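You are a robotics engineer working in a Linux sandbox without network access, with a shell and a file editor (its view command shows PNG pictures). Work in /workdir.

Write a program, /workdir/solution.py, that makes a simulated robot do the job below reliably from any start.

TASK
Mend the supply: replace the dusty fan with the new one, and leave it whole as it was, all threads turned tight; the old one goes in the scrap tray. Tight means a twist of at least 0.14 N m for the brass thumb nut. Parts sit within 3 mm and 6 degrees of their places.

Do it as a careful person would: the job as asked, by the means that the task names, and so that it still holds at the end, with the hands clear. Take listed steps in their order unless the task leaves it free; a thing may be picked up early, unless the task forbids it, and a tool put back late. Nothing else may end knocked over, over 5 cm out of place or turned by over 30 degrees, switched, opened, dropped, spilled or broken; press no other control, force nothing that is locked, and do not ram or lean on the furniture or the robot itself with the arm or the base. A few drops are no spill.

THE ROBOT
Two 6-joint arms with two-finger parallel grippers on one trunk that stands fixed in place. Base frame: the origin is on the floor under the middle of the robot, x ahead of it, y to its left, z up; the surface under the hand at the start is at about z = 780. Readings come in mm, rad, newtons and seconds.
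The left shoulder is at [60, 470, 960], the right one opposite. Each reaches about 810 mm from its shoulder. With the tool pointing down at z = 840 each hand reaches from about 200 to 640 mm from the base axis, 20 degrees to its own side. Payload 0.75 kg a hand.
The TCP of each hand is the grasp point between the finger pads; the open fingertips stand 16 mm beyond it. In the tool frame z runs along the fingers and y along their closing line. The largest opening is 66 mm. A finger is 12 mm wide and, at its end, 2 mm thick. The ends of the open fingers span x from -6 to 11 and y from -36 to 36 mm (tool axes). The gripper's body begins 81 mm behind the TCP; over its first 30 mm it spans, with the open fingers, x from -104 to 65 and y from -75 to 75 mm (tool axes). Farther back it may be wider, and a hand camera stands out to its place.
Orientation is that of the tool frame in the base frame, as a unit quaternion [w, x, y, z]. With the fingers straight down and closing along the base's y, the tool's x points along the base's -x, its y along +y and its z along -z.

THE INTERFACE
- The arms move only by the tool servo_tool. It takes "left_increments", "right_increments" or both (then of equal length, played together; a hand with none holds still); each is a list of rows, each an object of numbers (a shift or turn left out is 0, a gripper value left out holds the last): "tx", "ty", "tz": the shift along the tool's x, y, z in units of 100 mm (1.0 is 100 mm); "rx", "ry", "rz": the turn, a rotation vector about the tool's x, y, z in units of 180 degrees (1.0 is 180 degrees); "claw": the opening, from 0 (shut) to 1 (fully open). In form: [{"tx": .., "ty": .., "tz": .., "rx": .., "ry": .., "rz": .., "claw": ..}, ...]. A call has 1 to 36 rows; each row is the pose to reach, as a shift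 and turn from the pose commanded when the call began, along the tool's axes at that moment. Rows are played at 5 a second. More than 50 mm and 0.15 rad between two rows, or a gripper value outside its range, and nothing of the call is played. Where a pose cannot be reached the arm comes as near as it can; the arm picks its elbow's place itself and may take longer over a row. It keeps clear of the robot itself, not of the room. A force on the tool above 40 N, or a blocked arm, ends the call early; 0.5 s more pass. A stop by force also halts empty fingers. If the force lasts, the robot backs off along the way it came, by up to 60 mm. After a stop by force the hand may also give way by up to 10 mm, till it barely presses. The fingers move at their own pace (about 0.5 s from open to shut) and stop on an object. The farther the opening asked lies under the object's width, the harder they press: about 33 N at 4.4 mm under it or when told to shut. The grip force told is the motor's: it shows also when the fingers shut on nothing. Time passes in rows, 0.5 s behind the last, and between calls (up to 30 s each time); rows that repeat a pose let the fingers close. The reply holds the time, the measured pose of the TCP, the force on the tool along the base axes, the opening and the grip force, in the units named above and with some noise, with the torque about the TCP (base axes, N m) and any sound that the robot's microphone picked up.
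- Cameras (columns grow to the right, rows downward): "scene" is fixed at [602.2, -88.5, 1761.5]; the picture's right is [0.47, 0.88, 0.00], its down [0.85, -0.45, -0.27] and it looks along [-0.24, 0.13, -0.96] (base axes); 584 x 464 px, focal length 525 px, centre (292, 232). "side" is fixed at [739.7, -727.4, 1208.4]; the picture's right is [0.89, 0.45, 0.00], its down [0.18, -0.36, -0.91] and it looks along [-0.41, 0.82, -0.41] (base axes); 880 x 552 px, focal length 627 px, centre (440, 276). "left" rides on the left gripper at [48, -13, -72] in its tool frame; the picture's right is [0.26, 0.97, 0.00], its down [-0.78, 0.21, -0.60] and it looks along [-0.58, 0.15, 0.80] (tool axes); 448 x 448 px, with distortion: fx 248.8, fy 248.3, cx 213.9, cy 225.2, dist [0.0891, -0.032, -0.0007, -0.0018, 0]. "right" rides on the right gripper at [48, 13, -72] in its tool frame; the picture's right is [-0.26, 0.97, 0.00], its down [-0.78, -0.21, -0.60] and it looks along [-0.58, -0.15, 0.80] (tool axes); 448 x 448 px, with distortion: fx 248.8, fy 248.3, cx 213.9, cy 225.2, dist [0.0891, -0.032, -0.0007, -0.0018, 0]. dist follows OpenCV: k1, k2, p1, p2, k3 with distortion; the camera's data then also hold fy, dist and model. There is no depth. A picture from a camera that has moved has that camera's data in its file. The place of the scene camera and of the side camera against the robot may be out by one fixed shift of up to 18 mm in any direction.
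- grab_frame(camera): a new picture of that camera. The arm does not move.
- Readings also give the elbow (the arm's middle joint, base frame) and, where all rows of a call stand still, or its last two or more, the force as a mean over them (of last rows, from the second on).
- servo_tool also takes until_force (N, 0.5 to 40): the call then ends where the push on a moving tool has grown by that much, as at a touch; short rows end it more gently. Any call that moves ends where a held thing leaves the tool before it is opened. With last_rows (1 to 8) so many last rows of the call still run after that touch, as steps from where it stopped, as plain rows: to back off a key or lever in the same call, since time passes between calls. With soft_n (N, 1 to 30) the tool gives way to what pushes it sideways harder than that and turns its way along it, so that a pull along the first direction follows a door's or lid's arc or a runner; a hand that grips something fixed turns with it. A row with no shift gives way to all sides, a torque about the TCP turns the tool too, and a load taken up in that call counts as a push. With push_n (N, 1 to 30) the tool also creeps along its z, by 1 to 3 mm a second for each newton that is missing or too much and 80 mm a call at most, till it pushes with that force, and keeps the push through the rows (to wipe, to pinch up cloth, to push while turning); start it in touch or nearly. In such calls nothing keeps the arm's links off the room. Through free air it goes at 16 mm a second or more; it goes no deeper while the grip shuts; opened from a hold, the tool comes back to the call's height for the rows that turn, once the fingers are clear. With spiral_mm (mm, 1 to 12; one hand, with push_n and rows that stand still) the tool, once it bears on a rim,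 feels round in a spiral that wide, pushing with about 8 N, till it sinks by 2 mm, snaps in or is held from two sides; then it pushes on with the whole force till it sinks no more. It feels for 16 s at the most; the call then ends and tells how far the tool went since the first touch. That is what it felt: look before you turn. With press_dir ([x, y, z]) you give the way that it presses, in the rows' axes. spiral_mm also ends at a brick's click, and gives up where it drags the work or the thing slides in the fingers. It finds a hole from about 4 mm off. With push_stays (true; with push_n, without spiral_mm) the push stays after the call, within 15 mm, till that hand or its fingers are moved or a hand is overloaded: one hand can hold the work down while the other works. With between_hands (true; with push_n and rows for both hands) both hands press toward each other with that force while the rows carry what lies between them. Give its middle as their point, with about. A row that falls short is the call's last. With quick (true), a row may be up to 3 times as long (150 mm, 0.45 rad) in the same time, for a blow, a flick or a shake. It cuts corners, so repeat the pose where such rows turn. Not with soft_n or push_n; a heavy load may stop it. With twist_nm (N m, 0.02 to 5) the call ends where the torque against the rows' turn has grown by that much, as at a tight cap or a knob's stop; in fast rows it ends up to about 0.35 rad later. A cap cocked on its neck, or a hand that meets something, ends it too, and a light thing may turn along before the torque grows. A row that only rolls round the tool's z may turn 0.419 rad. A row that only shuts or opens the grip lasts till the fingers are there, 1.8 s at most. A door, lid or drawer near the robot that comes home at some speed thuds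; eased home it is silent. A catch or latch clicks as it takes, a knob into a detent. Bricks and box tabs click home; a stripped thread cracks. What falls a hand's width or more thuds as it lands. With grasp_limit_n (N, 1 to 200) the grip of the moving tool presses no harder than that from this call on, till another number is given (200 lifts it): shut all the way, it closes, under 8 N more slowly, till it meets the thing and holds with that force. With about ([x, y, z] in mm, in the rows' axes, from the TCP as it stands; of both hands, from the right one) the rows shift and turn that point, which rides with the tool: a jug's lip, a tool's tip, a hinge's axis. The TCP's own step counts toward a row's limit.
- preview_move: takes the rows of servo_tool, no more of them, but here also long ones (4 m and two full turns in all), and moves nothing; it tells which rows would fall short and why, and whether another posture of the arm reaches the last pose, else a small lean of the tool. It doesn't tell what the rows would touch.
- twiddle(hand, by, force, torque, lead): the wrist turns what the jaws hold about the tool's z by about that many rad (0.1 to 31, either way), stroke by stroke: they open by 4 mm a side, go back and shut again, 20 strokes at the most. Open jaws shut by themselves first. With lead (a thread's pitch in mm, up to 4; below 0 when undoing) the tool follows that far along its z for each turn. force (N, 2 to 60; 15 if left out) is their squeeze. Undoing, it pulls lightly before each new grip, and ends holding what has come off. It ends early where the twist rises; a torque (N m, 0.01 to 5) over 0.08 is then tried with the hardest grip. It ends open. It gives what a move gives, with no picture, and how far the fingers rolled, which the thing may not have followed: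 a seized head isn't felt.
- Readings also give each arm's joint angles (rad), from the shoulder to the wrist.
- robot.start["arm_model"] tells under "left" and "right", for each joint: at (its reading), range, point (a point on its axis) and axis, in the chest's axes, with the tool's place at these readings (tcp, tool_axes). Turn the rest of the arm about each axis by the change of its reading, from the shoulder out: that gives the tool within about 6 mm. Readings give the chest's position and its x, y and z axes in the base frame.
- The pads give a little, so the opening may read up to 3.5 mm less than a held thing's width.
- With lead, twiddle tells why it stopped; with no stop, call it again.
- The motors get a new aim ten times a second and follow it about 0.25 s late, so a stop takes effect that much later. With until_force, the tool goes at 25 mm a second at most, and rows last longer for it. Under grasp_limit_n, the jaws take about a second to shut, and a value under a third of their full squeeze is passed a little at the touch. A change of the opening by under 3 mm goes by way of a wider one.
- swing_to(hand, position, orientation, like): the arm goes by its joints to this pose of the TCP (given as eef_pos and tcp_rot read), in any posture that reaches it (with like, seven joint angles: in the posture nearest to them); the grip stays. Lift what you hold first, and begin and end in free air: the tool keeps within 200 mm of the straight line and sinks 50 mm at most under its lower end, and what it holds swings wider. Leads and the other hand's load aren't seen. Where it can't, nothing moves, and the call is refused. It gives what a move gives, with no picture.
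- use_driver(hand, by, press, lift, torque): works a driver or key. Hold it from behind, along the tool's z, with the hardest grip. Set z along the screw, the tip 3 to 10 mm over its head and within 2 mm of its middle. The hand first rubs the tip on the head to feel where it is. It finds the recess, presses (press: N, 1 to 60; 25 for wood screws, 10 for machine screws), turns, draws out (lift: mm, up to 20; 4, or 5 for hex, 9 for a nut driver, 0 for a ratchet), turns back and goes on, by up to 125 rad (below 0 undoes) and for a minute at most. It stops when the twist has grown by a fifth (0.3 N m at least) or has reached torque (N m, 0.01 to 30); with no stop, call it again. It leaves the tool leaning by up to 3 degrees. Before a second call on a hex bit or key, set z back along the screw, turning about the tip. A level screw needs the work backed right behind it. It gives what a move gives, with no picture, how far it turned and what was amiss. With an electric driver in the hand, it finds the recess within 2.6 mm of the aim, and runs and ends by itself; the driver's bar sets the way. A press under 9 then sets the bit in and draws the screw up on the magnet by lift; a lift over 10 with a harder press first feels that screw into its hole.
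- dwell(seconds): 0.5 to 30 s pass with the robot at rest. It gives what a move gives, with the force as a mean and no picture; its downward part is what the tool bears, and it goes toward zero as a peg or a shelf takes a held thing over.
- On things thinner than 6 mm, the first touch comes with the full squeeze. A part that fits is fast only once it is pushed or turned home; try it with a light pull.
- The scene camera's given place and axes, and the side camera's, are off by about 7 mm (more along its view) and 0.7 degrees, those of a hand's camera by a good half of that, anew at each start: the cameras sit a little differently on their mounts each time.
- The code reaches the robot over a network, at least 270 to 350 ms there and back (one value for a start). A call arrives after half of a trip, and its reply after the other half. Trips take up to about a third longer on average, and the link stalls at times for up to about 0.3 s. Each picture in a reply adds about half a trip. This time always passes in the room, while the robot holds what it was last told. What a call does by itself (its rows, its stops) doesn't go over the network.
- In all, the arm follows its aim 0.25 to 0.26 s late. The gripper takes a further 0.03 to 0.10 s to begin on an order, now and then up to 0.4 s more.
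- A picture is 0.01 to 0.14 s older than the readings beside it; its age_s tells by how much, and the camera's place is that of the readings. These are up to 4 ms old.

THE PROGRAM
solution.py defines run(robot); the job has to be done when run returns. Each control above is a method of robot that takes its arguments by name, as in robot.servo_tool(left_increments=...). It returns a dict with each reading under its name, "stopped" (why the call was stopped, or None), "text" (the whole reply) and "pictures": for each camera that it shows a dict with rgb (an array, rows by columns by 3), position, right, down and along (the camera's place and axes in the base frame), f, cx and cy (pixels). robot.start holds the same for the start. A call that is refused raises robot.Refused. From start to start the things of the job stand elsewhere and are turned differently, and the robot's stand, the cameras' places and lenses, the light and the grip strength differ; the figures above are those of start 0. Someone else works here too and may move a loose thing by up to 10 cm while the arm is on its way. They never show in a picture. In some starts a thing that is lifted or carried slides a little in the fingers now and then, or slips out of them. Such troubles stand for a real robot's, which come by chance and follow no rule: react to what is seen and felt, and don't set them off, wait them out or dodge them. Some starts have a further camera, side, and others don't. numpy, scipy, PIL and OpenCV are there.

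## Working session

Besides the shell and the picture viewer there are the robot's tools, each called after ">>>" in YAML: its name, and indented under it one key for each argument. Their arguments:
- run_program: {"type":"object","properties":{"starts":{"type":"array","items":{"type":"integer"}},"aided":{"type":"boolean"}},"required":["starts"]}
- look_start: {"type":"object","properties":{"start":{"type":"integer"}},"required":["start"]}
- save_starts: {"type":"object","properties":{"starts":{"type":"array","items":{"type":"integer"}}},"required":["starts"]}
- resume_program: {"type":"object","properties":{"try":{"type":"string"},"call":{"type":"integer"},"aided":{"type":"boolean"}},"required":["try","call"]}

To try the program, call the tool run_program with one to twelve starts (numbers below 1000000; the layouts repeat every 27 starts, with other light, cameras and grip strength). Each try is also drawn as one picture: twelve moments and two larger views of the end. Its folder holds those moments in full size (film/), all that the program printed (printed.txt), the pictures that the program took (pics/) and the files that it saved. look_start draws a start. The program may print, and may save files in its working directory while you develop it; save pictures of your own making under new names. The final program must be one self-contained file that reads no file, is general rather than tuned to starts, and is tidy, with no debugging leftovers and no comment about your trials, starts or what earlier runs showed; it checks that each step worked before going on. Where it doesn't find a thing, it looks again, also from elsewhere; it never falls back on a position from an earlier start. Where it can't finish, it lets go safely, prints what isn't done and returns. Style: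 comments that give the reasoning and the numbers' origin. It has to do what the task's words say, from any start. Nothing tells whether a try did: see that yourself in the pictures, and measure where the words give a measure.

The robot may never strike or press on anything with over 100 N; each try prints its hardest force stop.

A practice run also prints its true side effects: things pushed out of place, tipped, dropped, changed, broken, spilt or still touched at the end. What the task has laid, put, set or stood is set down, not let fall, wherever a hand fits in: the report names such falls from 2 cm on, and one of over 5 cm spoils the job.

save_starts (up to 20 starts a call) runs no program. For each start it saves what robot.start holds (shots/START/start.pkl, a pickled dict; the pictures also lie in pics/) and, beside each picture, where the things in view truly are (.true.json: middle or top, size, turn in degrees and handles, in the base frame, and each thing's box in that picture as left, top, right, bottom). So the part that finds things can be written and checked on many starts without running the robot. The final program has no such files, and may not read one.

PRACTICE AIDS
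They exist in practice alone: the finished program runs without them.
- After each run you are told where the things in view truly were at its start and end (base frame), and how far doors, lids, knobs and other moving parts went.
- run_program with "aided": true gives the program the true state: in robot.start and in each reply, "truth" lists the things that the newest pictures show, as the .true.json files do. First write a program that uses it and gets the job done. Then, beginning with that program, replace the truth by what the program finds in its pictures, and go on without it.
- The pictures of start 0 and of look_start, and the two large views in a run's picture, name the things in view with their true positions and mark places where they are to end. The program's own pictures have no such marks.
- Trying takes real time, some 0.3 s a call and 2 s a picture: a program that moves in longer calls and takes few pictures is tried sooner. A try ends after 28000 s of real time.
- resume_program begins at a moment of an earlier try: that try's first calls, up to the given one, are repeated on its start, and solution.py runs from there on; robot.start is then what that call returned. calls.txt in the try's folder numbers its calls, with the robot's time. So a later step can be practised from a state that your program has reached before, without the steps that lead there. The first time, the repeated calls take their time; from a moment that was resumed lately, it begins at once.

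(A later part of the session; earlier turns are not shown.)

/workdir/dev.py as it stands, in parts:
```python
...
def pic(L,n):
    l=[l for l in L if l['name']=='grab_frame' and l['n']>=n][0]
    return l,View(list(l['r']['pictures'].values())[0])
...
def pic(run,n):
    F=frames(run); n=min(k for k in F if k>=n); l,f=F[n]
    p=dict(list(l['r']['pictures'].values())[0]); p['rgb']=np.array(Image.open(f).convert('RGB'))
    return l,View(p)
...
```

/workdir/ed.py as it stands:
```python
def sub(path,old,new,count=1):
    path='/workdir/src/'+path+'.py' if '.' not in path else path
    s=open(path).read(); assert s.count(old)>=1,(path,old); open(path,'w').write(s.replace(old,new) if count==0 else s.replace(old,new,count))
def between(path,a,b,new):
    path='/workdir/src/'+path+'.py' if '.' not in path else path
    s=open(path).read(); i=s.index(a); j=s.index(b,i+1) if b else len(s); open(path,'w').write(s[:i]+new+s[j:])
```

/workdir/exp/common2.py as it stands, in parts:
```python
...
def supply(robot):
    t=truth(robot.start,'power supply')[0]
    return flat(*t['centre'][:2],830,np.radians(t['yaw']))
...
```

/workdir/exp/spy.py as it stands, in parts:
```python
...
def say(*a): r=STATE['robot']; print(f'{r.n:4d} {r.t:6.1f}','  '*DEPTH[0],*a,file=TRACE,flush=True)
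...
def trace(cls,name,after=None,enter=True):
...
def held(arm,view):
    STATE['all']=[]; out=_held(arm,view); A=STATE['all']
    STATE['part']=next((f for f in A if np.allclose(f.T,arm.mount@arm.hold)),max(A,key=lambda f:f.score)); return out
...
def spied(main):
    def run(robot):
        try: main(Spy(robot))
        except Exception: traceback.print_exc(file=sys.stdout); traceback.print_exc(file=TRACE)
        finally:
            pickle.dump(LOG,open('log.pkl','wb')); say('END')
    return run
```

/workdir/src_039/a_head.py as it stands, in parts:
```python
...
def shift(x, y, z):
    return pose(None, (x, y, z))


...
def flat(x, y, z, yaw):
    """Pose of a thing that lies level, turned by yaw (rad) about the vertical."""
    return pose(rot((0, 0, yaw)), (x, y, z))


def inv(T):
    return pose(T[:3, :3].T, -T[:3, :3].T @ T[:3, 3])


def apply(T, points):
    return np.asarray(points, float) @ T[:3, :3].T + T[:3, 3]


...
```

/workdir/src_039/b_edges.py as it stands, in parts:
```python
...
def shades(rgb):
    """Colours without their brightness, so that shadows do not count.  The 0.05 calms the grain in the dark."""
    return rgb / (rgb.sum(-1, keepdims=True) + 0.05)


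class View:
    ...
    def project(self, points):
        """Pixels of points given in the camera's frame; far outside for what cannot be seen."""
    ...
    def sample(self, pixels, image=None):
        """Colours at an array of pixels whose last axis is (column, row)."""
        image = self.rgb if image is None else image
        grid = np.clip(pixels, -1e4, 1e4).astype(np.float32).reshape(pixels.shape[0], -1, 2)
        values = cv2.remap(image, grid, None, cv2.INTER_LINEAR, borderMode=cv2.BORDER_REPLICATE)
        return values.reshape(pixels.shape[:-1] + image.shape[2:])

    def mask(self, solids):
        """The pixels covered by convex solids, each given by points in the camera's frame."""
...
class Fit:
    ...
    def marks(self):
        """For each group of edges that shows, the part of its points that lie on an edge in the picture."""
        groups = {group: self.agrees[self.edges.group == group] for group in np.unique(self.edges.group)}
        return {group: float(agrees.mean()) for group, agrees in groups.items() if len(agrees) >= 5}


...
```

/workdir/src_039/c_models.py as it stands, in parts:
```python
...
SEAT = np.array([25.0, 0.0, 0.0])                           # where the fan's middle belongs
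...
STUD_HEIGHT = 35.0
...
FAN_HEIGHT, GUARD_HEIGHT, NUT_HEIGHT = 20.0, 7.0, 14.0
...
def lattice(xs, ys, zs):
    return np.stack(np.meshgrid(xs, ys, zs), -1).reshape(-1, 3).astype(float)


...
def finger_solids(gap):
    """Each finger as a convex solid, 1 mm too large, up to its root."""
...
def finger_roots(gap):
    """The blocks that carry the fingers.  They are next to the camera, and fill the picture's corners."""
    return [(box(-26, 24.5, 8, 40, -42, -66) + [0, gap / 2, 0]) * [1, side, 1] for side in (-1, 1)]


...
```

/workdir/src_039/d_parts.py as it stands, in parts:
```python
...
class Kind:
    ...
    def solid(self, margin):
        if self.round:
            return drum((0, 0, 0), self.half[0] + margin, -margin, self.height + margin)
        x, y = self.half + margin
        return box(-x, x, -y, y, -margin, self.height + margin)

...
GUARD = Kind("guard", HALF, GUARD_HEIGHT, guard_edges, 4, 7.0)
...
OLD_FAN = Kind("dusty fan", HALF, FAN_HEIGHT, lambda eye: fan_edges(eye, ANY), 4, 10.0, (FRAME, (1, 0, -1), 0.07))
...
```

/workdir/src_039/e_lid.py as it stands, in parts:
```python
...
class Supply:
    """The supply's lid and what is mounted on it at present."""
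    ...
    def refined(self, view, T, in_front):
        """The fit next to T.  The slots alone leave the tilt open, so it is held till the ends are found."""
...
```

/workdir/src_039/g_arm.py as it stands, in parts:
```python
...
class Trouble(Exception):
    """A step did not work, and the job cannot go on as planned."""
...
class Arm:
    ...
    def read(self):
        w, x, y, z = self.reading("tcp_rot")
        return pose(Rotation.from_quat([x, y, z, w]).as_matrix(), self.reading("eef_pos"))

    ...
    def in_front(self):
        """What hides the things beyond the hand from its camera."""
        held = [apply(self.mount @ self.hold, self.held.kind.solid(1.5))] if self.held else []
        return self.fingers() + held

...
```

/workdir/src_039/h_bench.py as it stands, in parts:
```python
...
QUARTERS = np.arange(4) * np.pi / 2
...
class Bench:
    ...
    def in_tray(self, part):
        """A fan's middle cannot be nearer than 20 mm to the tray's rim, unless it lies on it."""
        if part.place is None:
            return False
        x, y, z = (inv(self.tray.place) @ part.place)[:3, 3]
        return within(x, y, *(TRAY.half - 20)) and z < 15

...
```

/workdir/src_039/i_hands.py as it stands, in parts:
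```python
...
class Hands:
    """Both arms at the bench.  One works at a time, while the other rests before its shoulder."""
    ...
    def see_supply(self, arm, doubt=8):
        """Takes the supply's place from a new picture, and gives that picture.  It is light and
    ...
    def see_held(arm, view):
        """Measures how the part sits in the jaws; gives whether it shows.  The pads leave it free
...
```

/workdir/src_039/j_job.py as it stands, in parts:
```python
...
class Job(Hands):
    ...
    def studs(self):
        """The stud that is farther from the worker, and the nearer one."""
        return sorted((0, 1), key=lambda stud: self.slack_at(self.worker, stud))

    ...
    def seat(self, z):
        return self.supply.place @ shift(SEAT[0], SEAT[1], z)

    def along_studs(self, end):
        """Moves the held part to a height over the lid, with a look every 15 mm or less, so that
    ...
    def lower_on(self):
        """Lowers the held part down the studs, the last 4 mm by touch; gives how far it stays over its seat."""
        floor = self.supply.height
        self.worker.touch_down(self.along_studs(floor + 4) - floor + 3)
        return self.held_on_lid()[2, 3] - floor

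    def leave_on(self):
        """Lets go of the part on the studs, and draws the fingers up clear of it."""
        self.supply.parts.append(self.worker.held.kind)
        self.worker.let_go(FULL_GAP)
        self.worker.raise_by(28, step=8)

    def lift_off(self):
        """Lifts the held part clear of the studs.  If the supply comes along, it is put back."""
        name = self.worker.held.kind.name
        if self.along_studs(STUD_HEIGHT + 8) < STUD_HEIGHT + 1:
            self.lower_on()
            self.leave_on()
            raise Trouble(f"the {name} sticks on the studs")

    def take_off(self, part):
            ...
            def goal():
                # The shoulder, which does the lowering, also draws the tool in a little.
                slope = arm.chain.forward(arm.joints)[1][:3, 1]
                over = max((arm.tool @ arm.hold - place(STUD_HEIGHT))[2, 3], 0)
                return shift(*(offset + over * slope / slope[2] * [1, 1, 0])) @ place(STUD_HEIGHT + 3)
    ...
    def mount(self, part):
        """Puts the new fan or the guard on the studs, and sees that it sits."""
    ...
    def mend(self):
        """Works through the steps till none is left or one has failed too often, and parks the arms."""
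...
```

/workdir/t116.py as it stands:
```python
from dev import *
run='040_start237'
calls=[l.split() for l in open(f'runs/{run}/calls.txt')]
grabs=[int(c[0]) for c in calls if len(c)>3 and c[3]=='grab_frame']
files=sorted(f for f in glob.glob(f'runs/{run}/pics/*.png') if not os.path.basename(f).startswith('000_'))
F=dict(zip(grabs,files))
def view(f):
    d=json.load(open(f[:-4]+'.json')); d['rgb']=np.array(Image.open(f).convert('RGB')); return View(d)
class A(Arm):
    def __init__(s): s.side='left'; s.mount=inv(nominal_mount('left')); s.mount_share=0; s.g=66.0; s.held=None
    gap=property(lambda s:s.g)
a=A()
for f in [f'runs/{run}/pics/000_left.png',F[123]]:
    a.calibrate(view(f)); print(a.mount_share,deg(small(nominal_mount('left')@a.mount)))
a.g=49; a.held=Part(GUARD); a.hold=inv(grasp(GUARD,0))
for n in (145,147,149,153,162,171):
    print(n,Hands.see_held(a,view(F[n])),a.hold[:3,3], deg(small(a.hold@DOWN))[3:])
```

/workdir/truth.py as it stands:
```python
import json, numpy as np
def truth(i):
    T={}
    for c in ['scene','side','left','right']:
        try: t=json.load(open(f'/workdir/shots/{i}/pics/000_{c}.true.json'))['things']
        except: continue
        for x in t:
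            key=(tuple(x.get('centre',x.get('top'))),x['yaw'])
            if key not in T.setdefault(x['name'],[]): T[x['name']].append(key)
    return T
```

View /workdir/v/m.png

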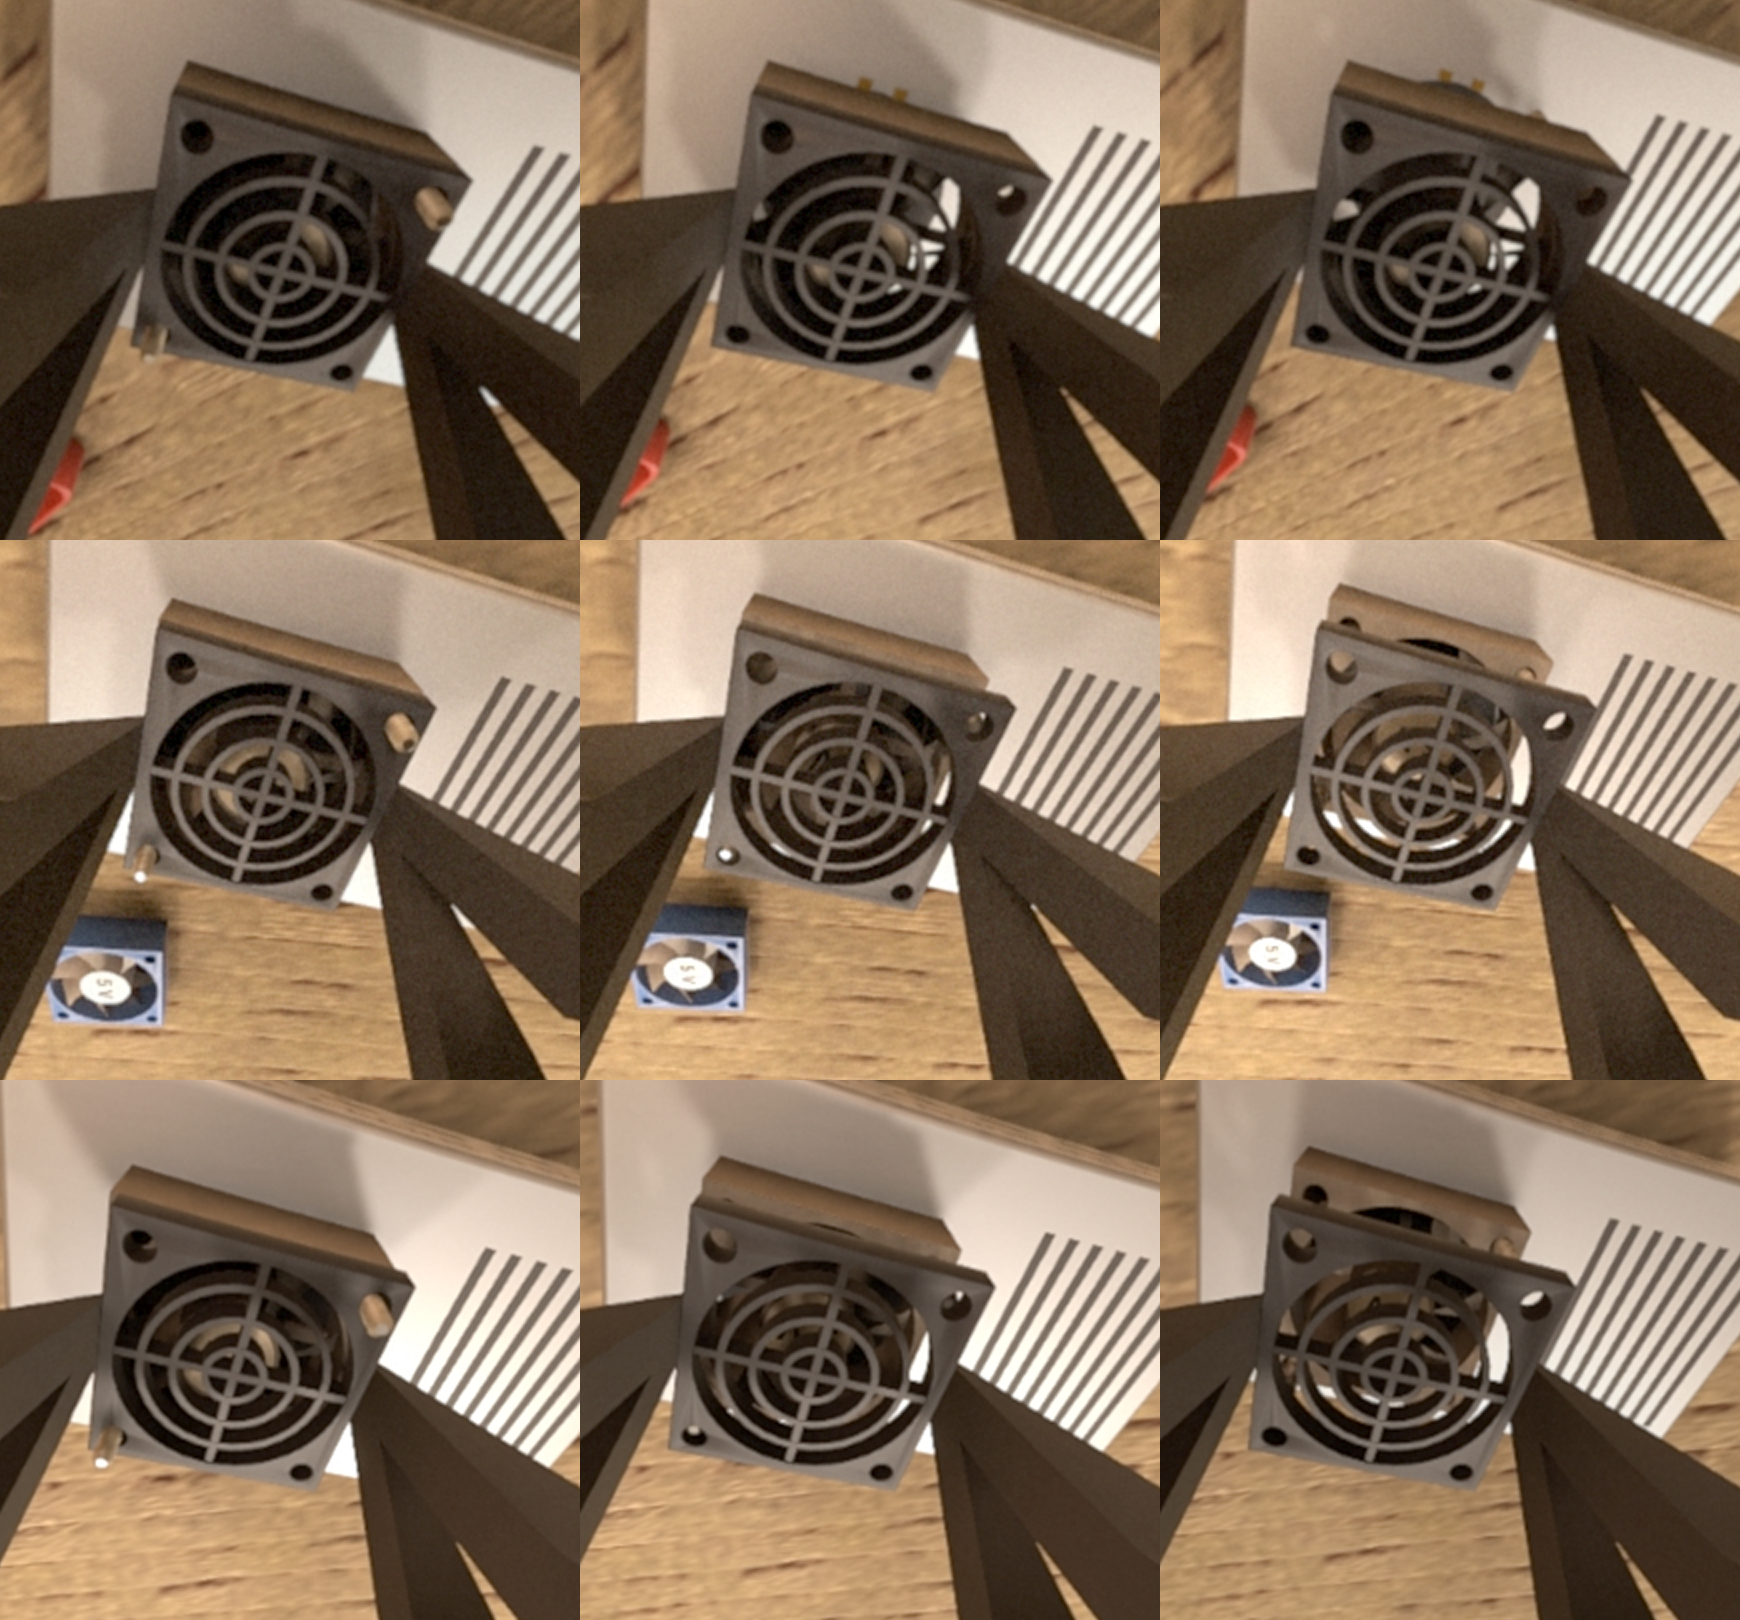

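```bash
cd /workdir && cat > t119.py <<'EOF'
from dev import *
import re,sys
from multiprocessing import Pool
def front(mount,gap,hold): return [apply(mount,s) for s in finger_solids(gap)+finger_roots(gap)]+[apply(mount@hold,GUARD.solid(1.5))]
def scores(v,lidT,mount,gap,hold):
    hidden=v.mask(front(mount,gap,hold)); out=[]
    for T in (lidT@shift(*SEAT), mount@hold@shift(0,0,-FAN_HEIGHT)):
        f=OLD_FAN.refined(v,T,hidden,(.5,.5,.5,.3,.3,.3),T)
        out.append((round(f.score,2),f.count,{str(k):round(m,2) for k,m in f.marks().items()}))
    return out
def one(f):
    run=f.split('/')[1]
    T=open(f).read().split('\n'); out=[]
    for i,l in enumerate(T):
        if l.split()[2:]==['take_off','guard']:
            ns=[]
            for m in T[i:i+90]:
                w=m.split()
                if len(w)<3: continue
                if w[2]=='held': ns.append(int(w[0]))
                if w[2] in('lay_aside','xx'): break
            if len(ns)<3: continue
            try: l,v=pic(run,ns[-1])
            except Exception as e: continue
            fl=[x for x in l['fits'] if x['kind']=='lid']; fh=[x for x in l['fits'] if x['kind']=='held guard']
            if not fl or not fh or 'dusty fan' not in fl[-1]['parts']: continue
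            fl,fh=fl[-1],fh[-1]
            hold=inv(fh['mount'])@fh['T']
            out.append((run,ns[-1],round((inv(fl['T'])@fh['T'])[2,3],1),*scores(v,fl['T'],fh['mount'],fh['gap'],hold)))
    return out
if __name__=='__main__':
    with Pool(8) as p: R=sum(p.map(one,sorted(glob.glob('runs/0[23][0-9]_*/trace.txt'))),[])
    R.sort(key=lambda r:r[3][0]-r[4][0])
    print(len(R))
    for r in R[:14]+R[-3:]: print(r)
    print(np.percentile([r[3][0] for r in R],[0,5,25,50,75]),np.percentile([r[4][0] for r in R],[50,75,95,100]))
    exec(open('t116.py').read().split("for n in (145")[0])
    S=Supply(); S.parts=[OLD_FAN]; S.nuts={}
    for n,z in ((145,20),(147,31.5),(149,43)):
        v=view(F[n]); Hands.see_held(a,v)
        best=None
        for yaw in QUARTERS:
            S.place=np.eye(4)
            fit=S.fit(v,a.mount@a.hold@flat(0,0,-z,yaw)@shift(*-SEAT),front(a.mount,49,a.hold),8)
            if best is None or fit.score>best.score: best=fit
        print(n,round(best.score,2),best.marks(),(inv(best.T)@a.mount@a.hold)[:3,3],scores(v,best.T,a.mount,49,a.hold))
EOF
nproc; time python3 t119.py
```

```text
2
82
('022_start117', 121, np.float64(41.8), (0.0, 19, {'outline': 1.0}), (0.0, 16, {'outline': 0.84}))
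('022_start122', 168, np.float64(41.5), (0.0, 19, {'outline': 1.0}), (0.0, 16, {'outline': 0.84}))
('028_start147', 157, np.float64(42.6), (0.0, 19, {'outline': 1.0}), (0.0, 19, {'outline': 1.0}))
('034_start169', 137, np.float64(39.7), (0.0, 19, {'outline': 1.0}), (0.0, 17, {'outline': 0.89}))
('034_start182', 130, np.float64(41.5), (0.0, 19, {'outline': 1.0}), (0.0, 19, {'outline': 1.0}))
('035_start17', 125, np.float64(40.3), (0.0, 19, {'outline': 1.0}), (0.0, 18, {'outline': 0.95}))
('035_start4', 141, np.float64(42.0), (0.0, 19, {'outline': 1.0}), (0.0, 15, {'outline': 0.79}))
('036_start181', 118, np.float64(39.1), (0.0, 19, {'outline': 1.0}), (0.0, 18, {'outline': 0.95}))
('036_start183', 113, np.float64(40.0), (0.0, 19, {'outline': 1.0}), (0.0, 19, {'outline': 1.0}))
('036_start185', 147, np.float64(39.6), (0.0, 19, {'outline': 1.0}), (0.0, 12, {'outline': 0.63}))
('036_start188', 161, np.float64(38.1), (0.0, 16, {'outline': 0.84}), (0.0, 7, {'outline': 0.37}))
('036_start190', 176, np.float64(38.6), (0.0, 19, {'outline': 1.0}), (0.0, 19, {'outline': 1.0}))
('036_start194', 149, np.float64(42.6), (0.0, 19, {'outline': 1.0}), (0.0, 16, {'outline': 0.84}))
('036_start195', 123, np.float64(39.0), (0.0, 19, {'outline': 1.0}), (0.0, 8, {'outline': 0.42}))
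('039_start227', 121, np.float64(47.0), (np.float64(1.0), 33, {'holes': 1.0, 'outline': 1.0}), (0.0, 9, {'outline': 0.47}))
('039_start230', 164, np.float64(40.0), (np.float64(1.0), 20, {'outline': 1.0}), (0.0, 16, {'outline': 0.84}))
('039_start233', 135, np.float64(46.9), (np.float64(1.0), 39, {'holes': 1.0, 'outline': 1.0}), (0.0, 8, {'outline': 0.42}))
[0.   0.   0.   0.95 1.  ] [0. 0. 0. 0.]
0.9803921568627451 [ 2.61  5.14  0.64 -0.16  0.11  0.17]
0.9803921568627451 [ 2.61  5.14  0.64 -0.16  0.11  0.17]
145 0.98 {np.str_('fan end'): 1.0, np.str_('marks'): 0.9090909090909091, np.str_('side'): 1.0, np.str_('slot'): 1.0, np.str_('slot end'): 1.0} [24.62 -0.41 20.08] [(0.0, 19, {'outline': 1.0}), (0.0, 19, {'outline': 1.0})]
147 0.97 {np.str_('fan end'): 1.0, np.str_('marks'): 0.9166666666666666, np.str_('side'): 0.9433962264150944, np.str_('slot'): 1.0, np.str_('slot end'): 1.0} [24.41  0.41 31.19] [(0.0, 9, {'outline': 0.47}), (0.0, 18, {'outline': 0.95})]
149 0.97 {np.str_('fan end'): 1.0, np.str_('marks'): 0.90625, np.str_('side'): 1.0, np.str_('slot'): 1.0, np.str_('slot end'): 1.0} [25.07  0.48 42.27] [(0.0, 6, {'outline': 0.32}), (0.0, 17, {'outline': 0.89})]
real	0m11.710s
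user	0m14.138s
sys	0m0.569s
```

```bash
cd /workdir && cat > t120.py <<'EOF'
from dev import *
import re,sys
from multiprocessing import Pool
def front(mount,gap,hold,kind): return [apply(mount,s) for s in finger_solids(gap)+finger_roots(gap)]+[apply(mount@hold,kind.solid(1.5))]
def measures(v,lidT,mount,gap,hold,kind):
    hidden=v.mask(front(mount,gap,hold,kind)); T=lidT@shift(*SEAT)
    f=OLD_FAN.refined(v,T,hidden,(.5,.5,.5,.3,.3,.3),T)
    side=np.sign(inv(T)[1,3])
    xs=[-22,-20,-18,-16,16,18,20,22]
    wall=v.sample(v.project(apply(T,lattice(xs,[25*side],[4,6,8,10]))))
    lid=v.sample(v.project(apply(T,lattice(xs,side*np.array([27.,28,29,30]),[0]))))
    return f.marks().get('outline',-1), np.median(wall.sum(1))/np.median(lid.sum(1)), np.median(shades(wall)@[1,0,-1])-np.median(shades(lid)@[1,0,-1])
def one(f):
    run=f.split('/')[1]
    T=open(f).read().split('\n'); out=[]
    for i,l in enumerate(T):
        w=l.split()[2:]
        if w[:1]==['take_off'] and w[1] in('guard','dusty'):
            kind=GUARD if w[1]=='guard' else OLD_FAN
            ns=[]
            for m in T[i:i+90]:
                w=m.split()
                if len(w)<3: continue
                if w[2]=='held': ns.append(int(w[0]))
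                if w[2] in('lay_aside','xx','lay_in_tray'): break
            if len(ns)<3: continue
            for n in ([ns[-1]] if kind is GUARD else ns[2:3]):
                try: l,v=pic(run,n)
                except Exception as e: continue
                fl=[x for x in l['fits'] if x['kind']=='lid']; fh=[x for x in l['fits'] if x['kind']=='held '+kind.name]
                if not fl or not fh or (kind is GUARD and 'dusty fan' not in fl[-1]['parts']): continue
                fl,fh=fl[-1],fh[-1]
                hold=inv(fh['mount'])@fh['T']
                out.append((kind.name,run,n,round((inv(fl['T'])@fh['T'])[2,3],1),*measures(v,fl['T'],fh['mount'],fh['gap'],hold,kind)))
    return out
if __name__=='__main__':
    with Pool(2) as p: R=sum(p.map(one,sorted(glob.glob('runs/0[23][0-9]_*/trace.txt'))),[])
    for k in ('guard','dusty fan'):
        a=np.array([r[3:] for r in R if r[0]==k]); print(k,len(a)); print(np.percentile(a,[0,2,5,25,50,75,95,98,100],axis=0))
EOF
time python3 t120.py
```

```text
guard 82
[[37.5   0.84  0.22  0.04]
 [38.35  0.95  0.24  0.06]
 [38.91  0.95  0.26  0.07]
 [41.    1.    0.31  0.14]
 [42.2   1.    0.38  0.15]
 [43.65  1.    0.43  0.17]
 [45.28  1.    0.54  0.19]
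 [46.34  1.    0.62  0.19]
 [47.    1.    0.71  0.19]]
dusty fan 77
[[18.1   0.    0.78 -0.01]
 [21.72  0.05  0.83 -0.01]
 [24.76  0.05  0.85 -0.01]
 [26.2   0.21  0.91 -0.  ]
 [27.2   0.26  0.93  0.  ]
 [28.9   0.32  0.97  0.  ]
 [30.4   0.47  0.99  0.01]
 [30.88  0.63  1.    0.01]
 [32.1   1.    1.    0.01]]
real	0m3.717s
user	0m6.403s
sys	0m0.375s
```

```bash
cd /workdir && python3 - <<'EOF'
from ed import *
sub('j_job','''    def lift_off(self):
        """Lifts the held part clear of the studs.  If the supply comes along, it is put back."""
        name = self.worker.held.kind.name
        if self.along_studs(STUD_HEIGHT + 8) < STUD_HEIGHT + 1:
            self.lower_on()
            self.leave_on()
            raise Trouble(f"the {name} sticks on the studs")
''','''    def fan_stays(self):
        """Does the fan still stand on the lid under the lifted guard?  The fingertips clear it by only
        2 mm, and may catch it too.  Standing there it shows 0.84 or more of its foot; a bare seat, about 0.3."""
        arm = self.worker
        view = self.see_supply(arm)
        T = inv(arm.camera) @ self.seat(0)
        fit = self.supply.parts[0].refined(view, T, view.mask(arm.in_front()), (0.5, 0.5, 0.5, 0.3, 0.3, 0.3), T)
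        return fit.marks().get("outline", 1) > 0.6

    def lift_off(self):
        """Lifts the held part clear of the studs.  If the supply or the fan comes along, it is put back."""
        name = self.worker.held.kind.name
        if self.along_studs(STUD_HEIGHT + 8) < STUD_HEIGHT + 1 or (self.supply.parts and not self.fan_stays()):
            self.lower_on()
            self.leave_on()
            raise Trouble(f"the {name} does not come off the studs by itself")
''')
EOF
cat > exp/low.py <<'EOF'
trace(Job,'fan_stays',lambda out,job:say('fan stays',out,STATE['all'][-1].marks()),False)
_close=Hands.close_in
def close(self,arm,kind,goal,look):
    low=kind is GUARD and not STATE.get('low')
    STATE['low']=STATE.get('low') or low
    return _close(self,arm,kind,(lambda:shift(0,0,-3.0)@goal()) if low else goal,look)
Hands.close_in=close
_todo=Job.to_do
Job.to_do=lambda self:[] if self.bench.in_tray(self.bench.old_fan) else _todo(self)
run=spied(lambda robot: Job(robot).mend())
EOF
cat > exp/full.py <<'EOF'
trace(Job,'fan_stays',lambda out,job:say('fan stays',out,STATE['all'][-1].marks()),False)
run=spied(lambda robot: Job(robot).mend())
EOF
awk 'length>120' src/*.py; ./build.sh exp/spy.py exp/low.py; cat build.sh
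```

```text
#!/bin/bash
# build.sh MAIN : library + main file -> solution.py
cat src/[a-y]*.py "$@" > solution.py; python3 -m py_compile solution.py
```

>>> run_program:
  starts: [237,247,248,249,250]

```text
start 237: the program ran to its end; ended at 445 s after 234 calls; force stops 0; side effects: none; picture: runs/041_start237/film.png
truly, at the start (base frame, mm): power supply middle [412.0, 66.0, 822.0], turned -138.0 degrees; new fan middle [502.0, 297.0, 790.0], turned -175.0 degrees; fan guard middle [394.0, 50.0, 853.0], turned -138.0 degrees; brass thumb nut middle [395.0, 78.0, 864.0], turned -138.0 degrees; brass thumb nut middle [392.0, 21.0, 864.0], turned -138.0 degrees; dusty fan middle [394.0, 50.0, 840.0], turned -138.0 degrees; scrap top [421.0, -167.0, 784.0], turned -77.0 degrees; scrap tray middle [421.0, -167.0, 794.0], turned -77.0 degrees
truly, at the end (base frame, mm): power supply middle [411.0, 67.0, 822.0], turned -139.0 degrees; new fan middle [502.0, 297.0, 790.0], turned -175.0 degrees; fan guard middle [338.0, 264.0, 783.0], turned -137.0 degrees; brass thumb nut middle [380.0, 185.0, 787.0], turned -64.0 degrees; brass thumb nut middle [319.0, 135.0, 787.0], turned -65.0 degrees; dusty fan middle [419.0, -169.0, 794.0], turned 103.0 degrees; scrap top [421.0, -167.0, 784.0], turned -77.0 degrees; scrap tray middle [421.0, -167.0, 794.0], turned -77.0 degrees
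truly, parts that move: test key slides from 0 (shut) to 2 (open) mm: -0 at the start, -0 to -0 on the way, -0 at the end
Trouble at 'take off the guard': the guard does not come off the studs by itself.
The supply is mended.

start 247: the program ran to its end; ended at 455 s after 245 calls; force stops 0; side effects: none; picture: runs/041_start247/film.png
truly, at the start (base frame, mm): power supply middle [392.0, -16.0, 822.0], turned -114.0 degrees; new fan middle [614.0, 200.0, 790.0], turned -148.0 degrees; fan guard middle [382.0, -38.0, 853.0], turned -114.0 degrees; brass thumb nut middle [372.0, -12.0, 864.0], turned -114.0 degrees; brass thumb nut middle [391.0, -65.0, 864.0], turned -114.0 degrees; dusty fan middle [382.0, -38.0, 840.0], turned -114.0 degrees; scrap top [569.0, -55.0, 784.0], turned 150.0 degrees; scrap tray middle [569.0, -55.0, 794.0], turned 150.0 degrees
truly, at the end (base frame, mm): power supply middle [388.0, -17.0, 822.0], turned -112.0 degrees; new fan middle [614.0, 200.0, 790.0], turned -148.0 degrees; fan guard middle [375.0, -247.0, 783.0], turned -111.0 degrees; brass thumb nut middle [344.0, -158.0, 787.0], turned 8.0 degrees; brass thumb nut middle [425.0, -167.0, 787.0], turned 7.0 degrees; dusty fan middle [567.0, -48.0, 794.0], turned -51.0 degrees; scrap top [569.0, -55.0, 784.0], turned 150.0 degrees
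truly, parts that move: test key slides from 0 (shut) to 2 (open) mm: -0 at the start, -0 to -0 on the way, -0 at the end
Trouble at 'take off the guard': the guard does not come off the studs by itself.
The supply is mended.

start 248: the program ran to its end; ended at 423 s after 220 calls; force stops 0; side effects: none; picture: runs/041_start248/film.png
truly, at the start (base frame, mm): power supply middle [460.0, -15.0, 822.0], turned -110.0 degrees; new fan middle [452.0, 153.0, 790.0], turned 128.0 degrees; fan guard middle [452.0, -39.0, 853.0], turned -110.0 degrees; brass thumb nut middle [440.0, -13.0, 864.0], turned -110.0 degrees; brass thumb nut middle [464.0, -64.0, 864.0], turned -110.0 degrees; dusty fan middle [452.0, -39.0, 840.0], turned -110.0 degrees; scrap top [488.0, -215.0, 784.0], turned -107.0 degrees; scrap tray middle [488.0, -215.0, 794.0], turned -107.0 degrees
truly, at the end (base frame, mm): power supply middle [439.0, -40.0, 822.0], turned -110.0 degrees; new fan middle [452.0, 153.0, 790.0], turned 128.0 degrees; fan guard middle [377.0, -301.0, 783.0], turned -111.0 degrees; brass thumb nut middle [340.0, -146.0, 787.0], turned -42.0 degrees; brass thumb nut middle [351.0, -225.0, 787.0], turned -3.0 degrees; dusty fan middle [488.0, -215.0, 794.0], turned 73.0 degrees; scrap top [488.0, -215.0, 784.0], turned -107.0 degrees; scrap tray middle [488.0, -215.0, 794.0], turned -107.0 degrees
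truly, parts that move: test key slides from 0 (shut) to 2 (open) mm: -0 at the start, -0 to -0 on the way, -0 at the end
Trouble at 'take off the guard': the guard slipped out of the right hand.
The supply is mended.

start 249: the program ran to its end; ended at 574 s after 298 calls; force stops 0; side effects: none; picture: runs/041_start249/film.png
truly, at the start (base frame, mm): power supply middle [383.0, 95.0, 822.0], turned -71.0 degrees; new fan middle [511.0, 208.0, 790.0], turned -1.0 degrees; fan guard middle [391.0, 71.0, 853.0], turned -71.0 degrees; brass thumb nut middle [366.0, 83.0, 864.0], turned -71.0 degrees; brass thumb nut middle [417.0, 59.0, 864.0], turned -71.0 degrees; dusty fan middle [391.0, 71.0, 840.0], turned -71.0 degrees; scrap top [541.0, -140.0, 784.0], turned 26.0 degrees; scrap tray middle [541.0, -140.0, 794.0], turned 26.0 degrees
truly, at the end (base frame, mm): power supply middle [384.0, 96.0, 822.0], turned -71.0 degrees; new fan middle [511.0, 208.0, 790.0], turned -1.0 degrees; fan guard middle [447.0, 379.0, 783.0], turned -70.0 degrees; brass thumb nut middle [376.0, 317.0, 787.0], turned 4.0 degrees; brass thumb nut middle [344.0, 235.0, 787.0], turned 0.0 degrees; dusty fan middle [521.0, -153.0, 794.0], turned 25.0 degrees; scrap top [541.0, -140.0, 784.0], turned 26.0 degrees; scrap tray middle [541.0, -140.0, 794.0], turned 26.0 degrees
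truly, parts that move: node 4 power button slides from 0 (shut) to 1 (open) mm: -0 at the start, -0 to -0 on the way, -0 at the end; test key slides from 0 (shut) to 2 (open) mm: -0 at the start, -0 to -0 on the way, -0 at the end
Trouble at 'take off the guard': the guard does not come off the studs by itself.
The supply is mended.

start 250: the program ran to its end; ended at 447 s after 229 calls; force stops 0; side effects: none; picture: runs/041_start250/film.png
truly, at the start (base frame, mm): power supply middle [433.0, 80.0, 822.0], turned -95.0 degrees; new fan middle [541.0, 27.0, 790.0], turned 2.0 degrees; fan guard middle [431.0, 55.0, 853.0], turned -95.0 degrees; brass thumb nut middle [413.0, 77.0, 864.0], turned -95.0 degrees; brass thumb nut middle [449.0, 33.0, 864.0], turned -95.0 degrees; dusty fan middle [431.0, 55.0, 840.0], turned -95.0 degrees; scrap top [515.0, -147.0, 784.0], turned -107.0 degrees; scrap tray middle [515.0, -147.0, 794.0], turned -107.0 degrees
truly, at the end (base frame, mm): power supply middle [410.0, 101.0, 822.0], turned -98.0 degrees; new fan middle [541.0, 27.0, 790.0], turned 2.0 degrees; fan guard middle [539.0, 199.0, 783.0], turned -95.0 degrees; brass thumb nut middle [408.0, 247.0, 787.0], turned -24.0 degrees; brass thumb nut middle [305.0, 164.0, 787.0], turned -30.0 degrees; dusty fan middle [515.0, -148.0, 794.0], turned 72.0 degrees; scrap top [515.0, -147.0, 784.0], turned -107.0 degrees; scrap tray middle [515.0, -147.0, 794.0], turned -107.0 degrees
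Trouble at 'take off the guard': the guard slipped out of the left hand.
The supply is mended.
```

```bash
cd /workdir && for s in 237 248 250; do echo == $s; awk '/take_off guard/{f=1} f' runs/041_start$s/trace.txt | grep -v -E ' (move|correct|aligned)' | head -62 | cut -c1-170; done
```

```text
== 237
== 248
== 250
```

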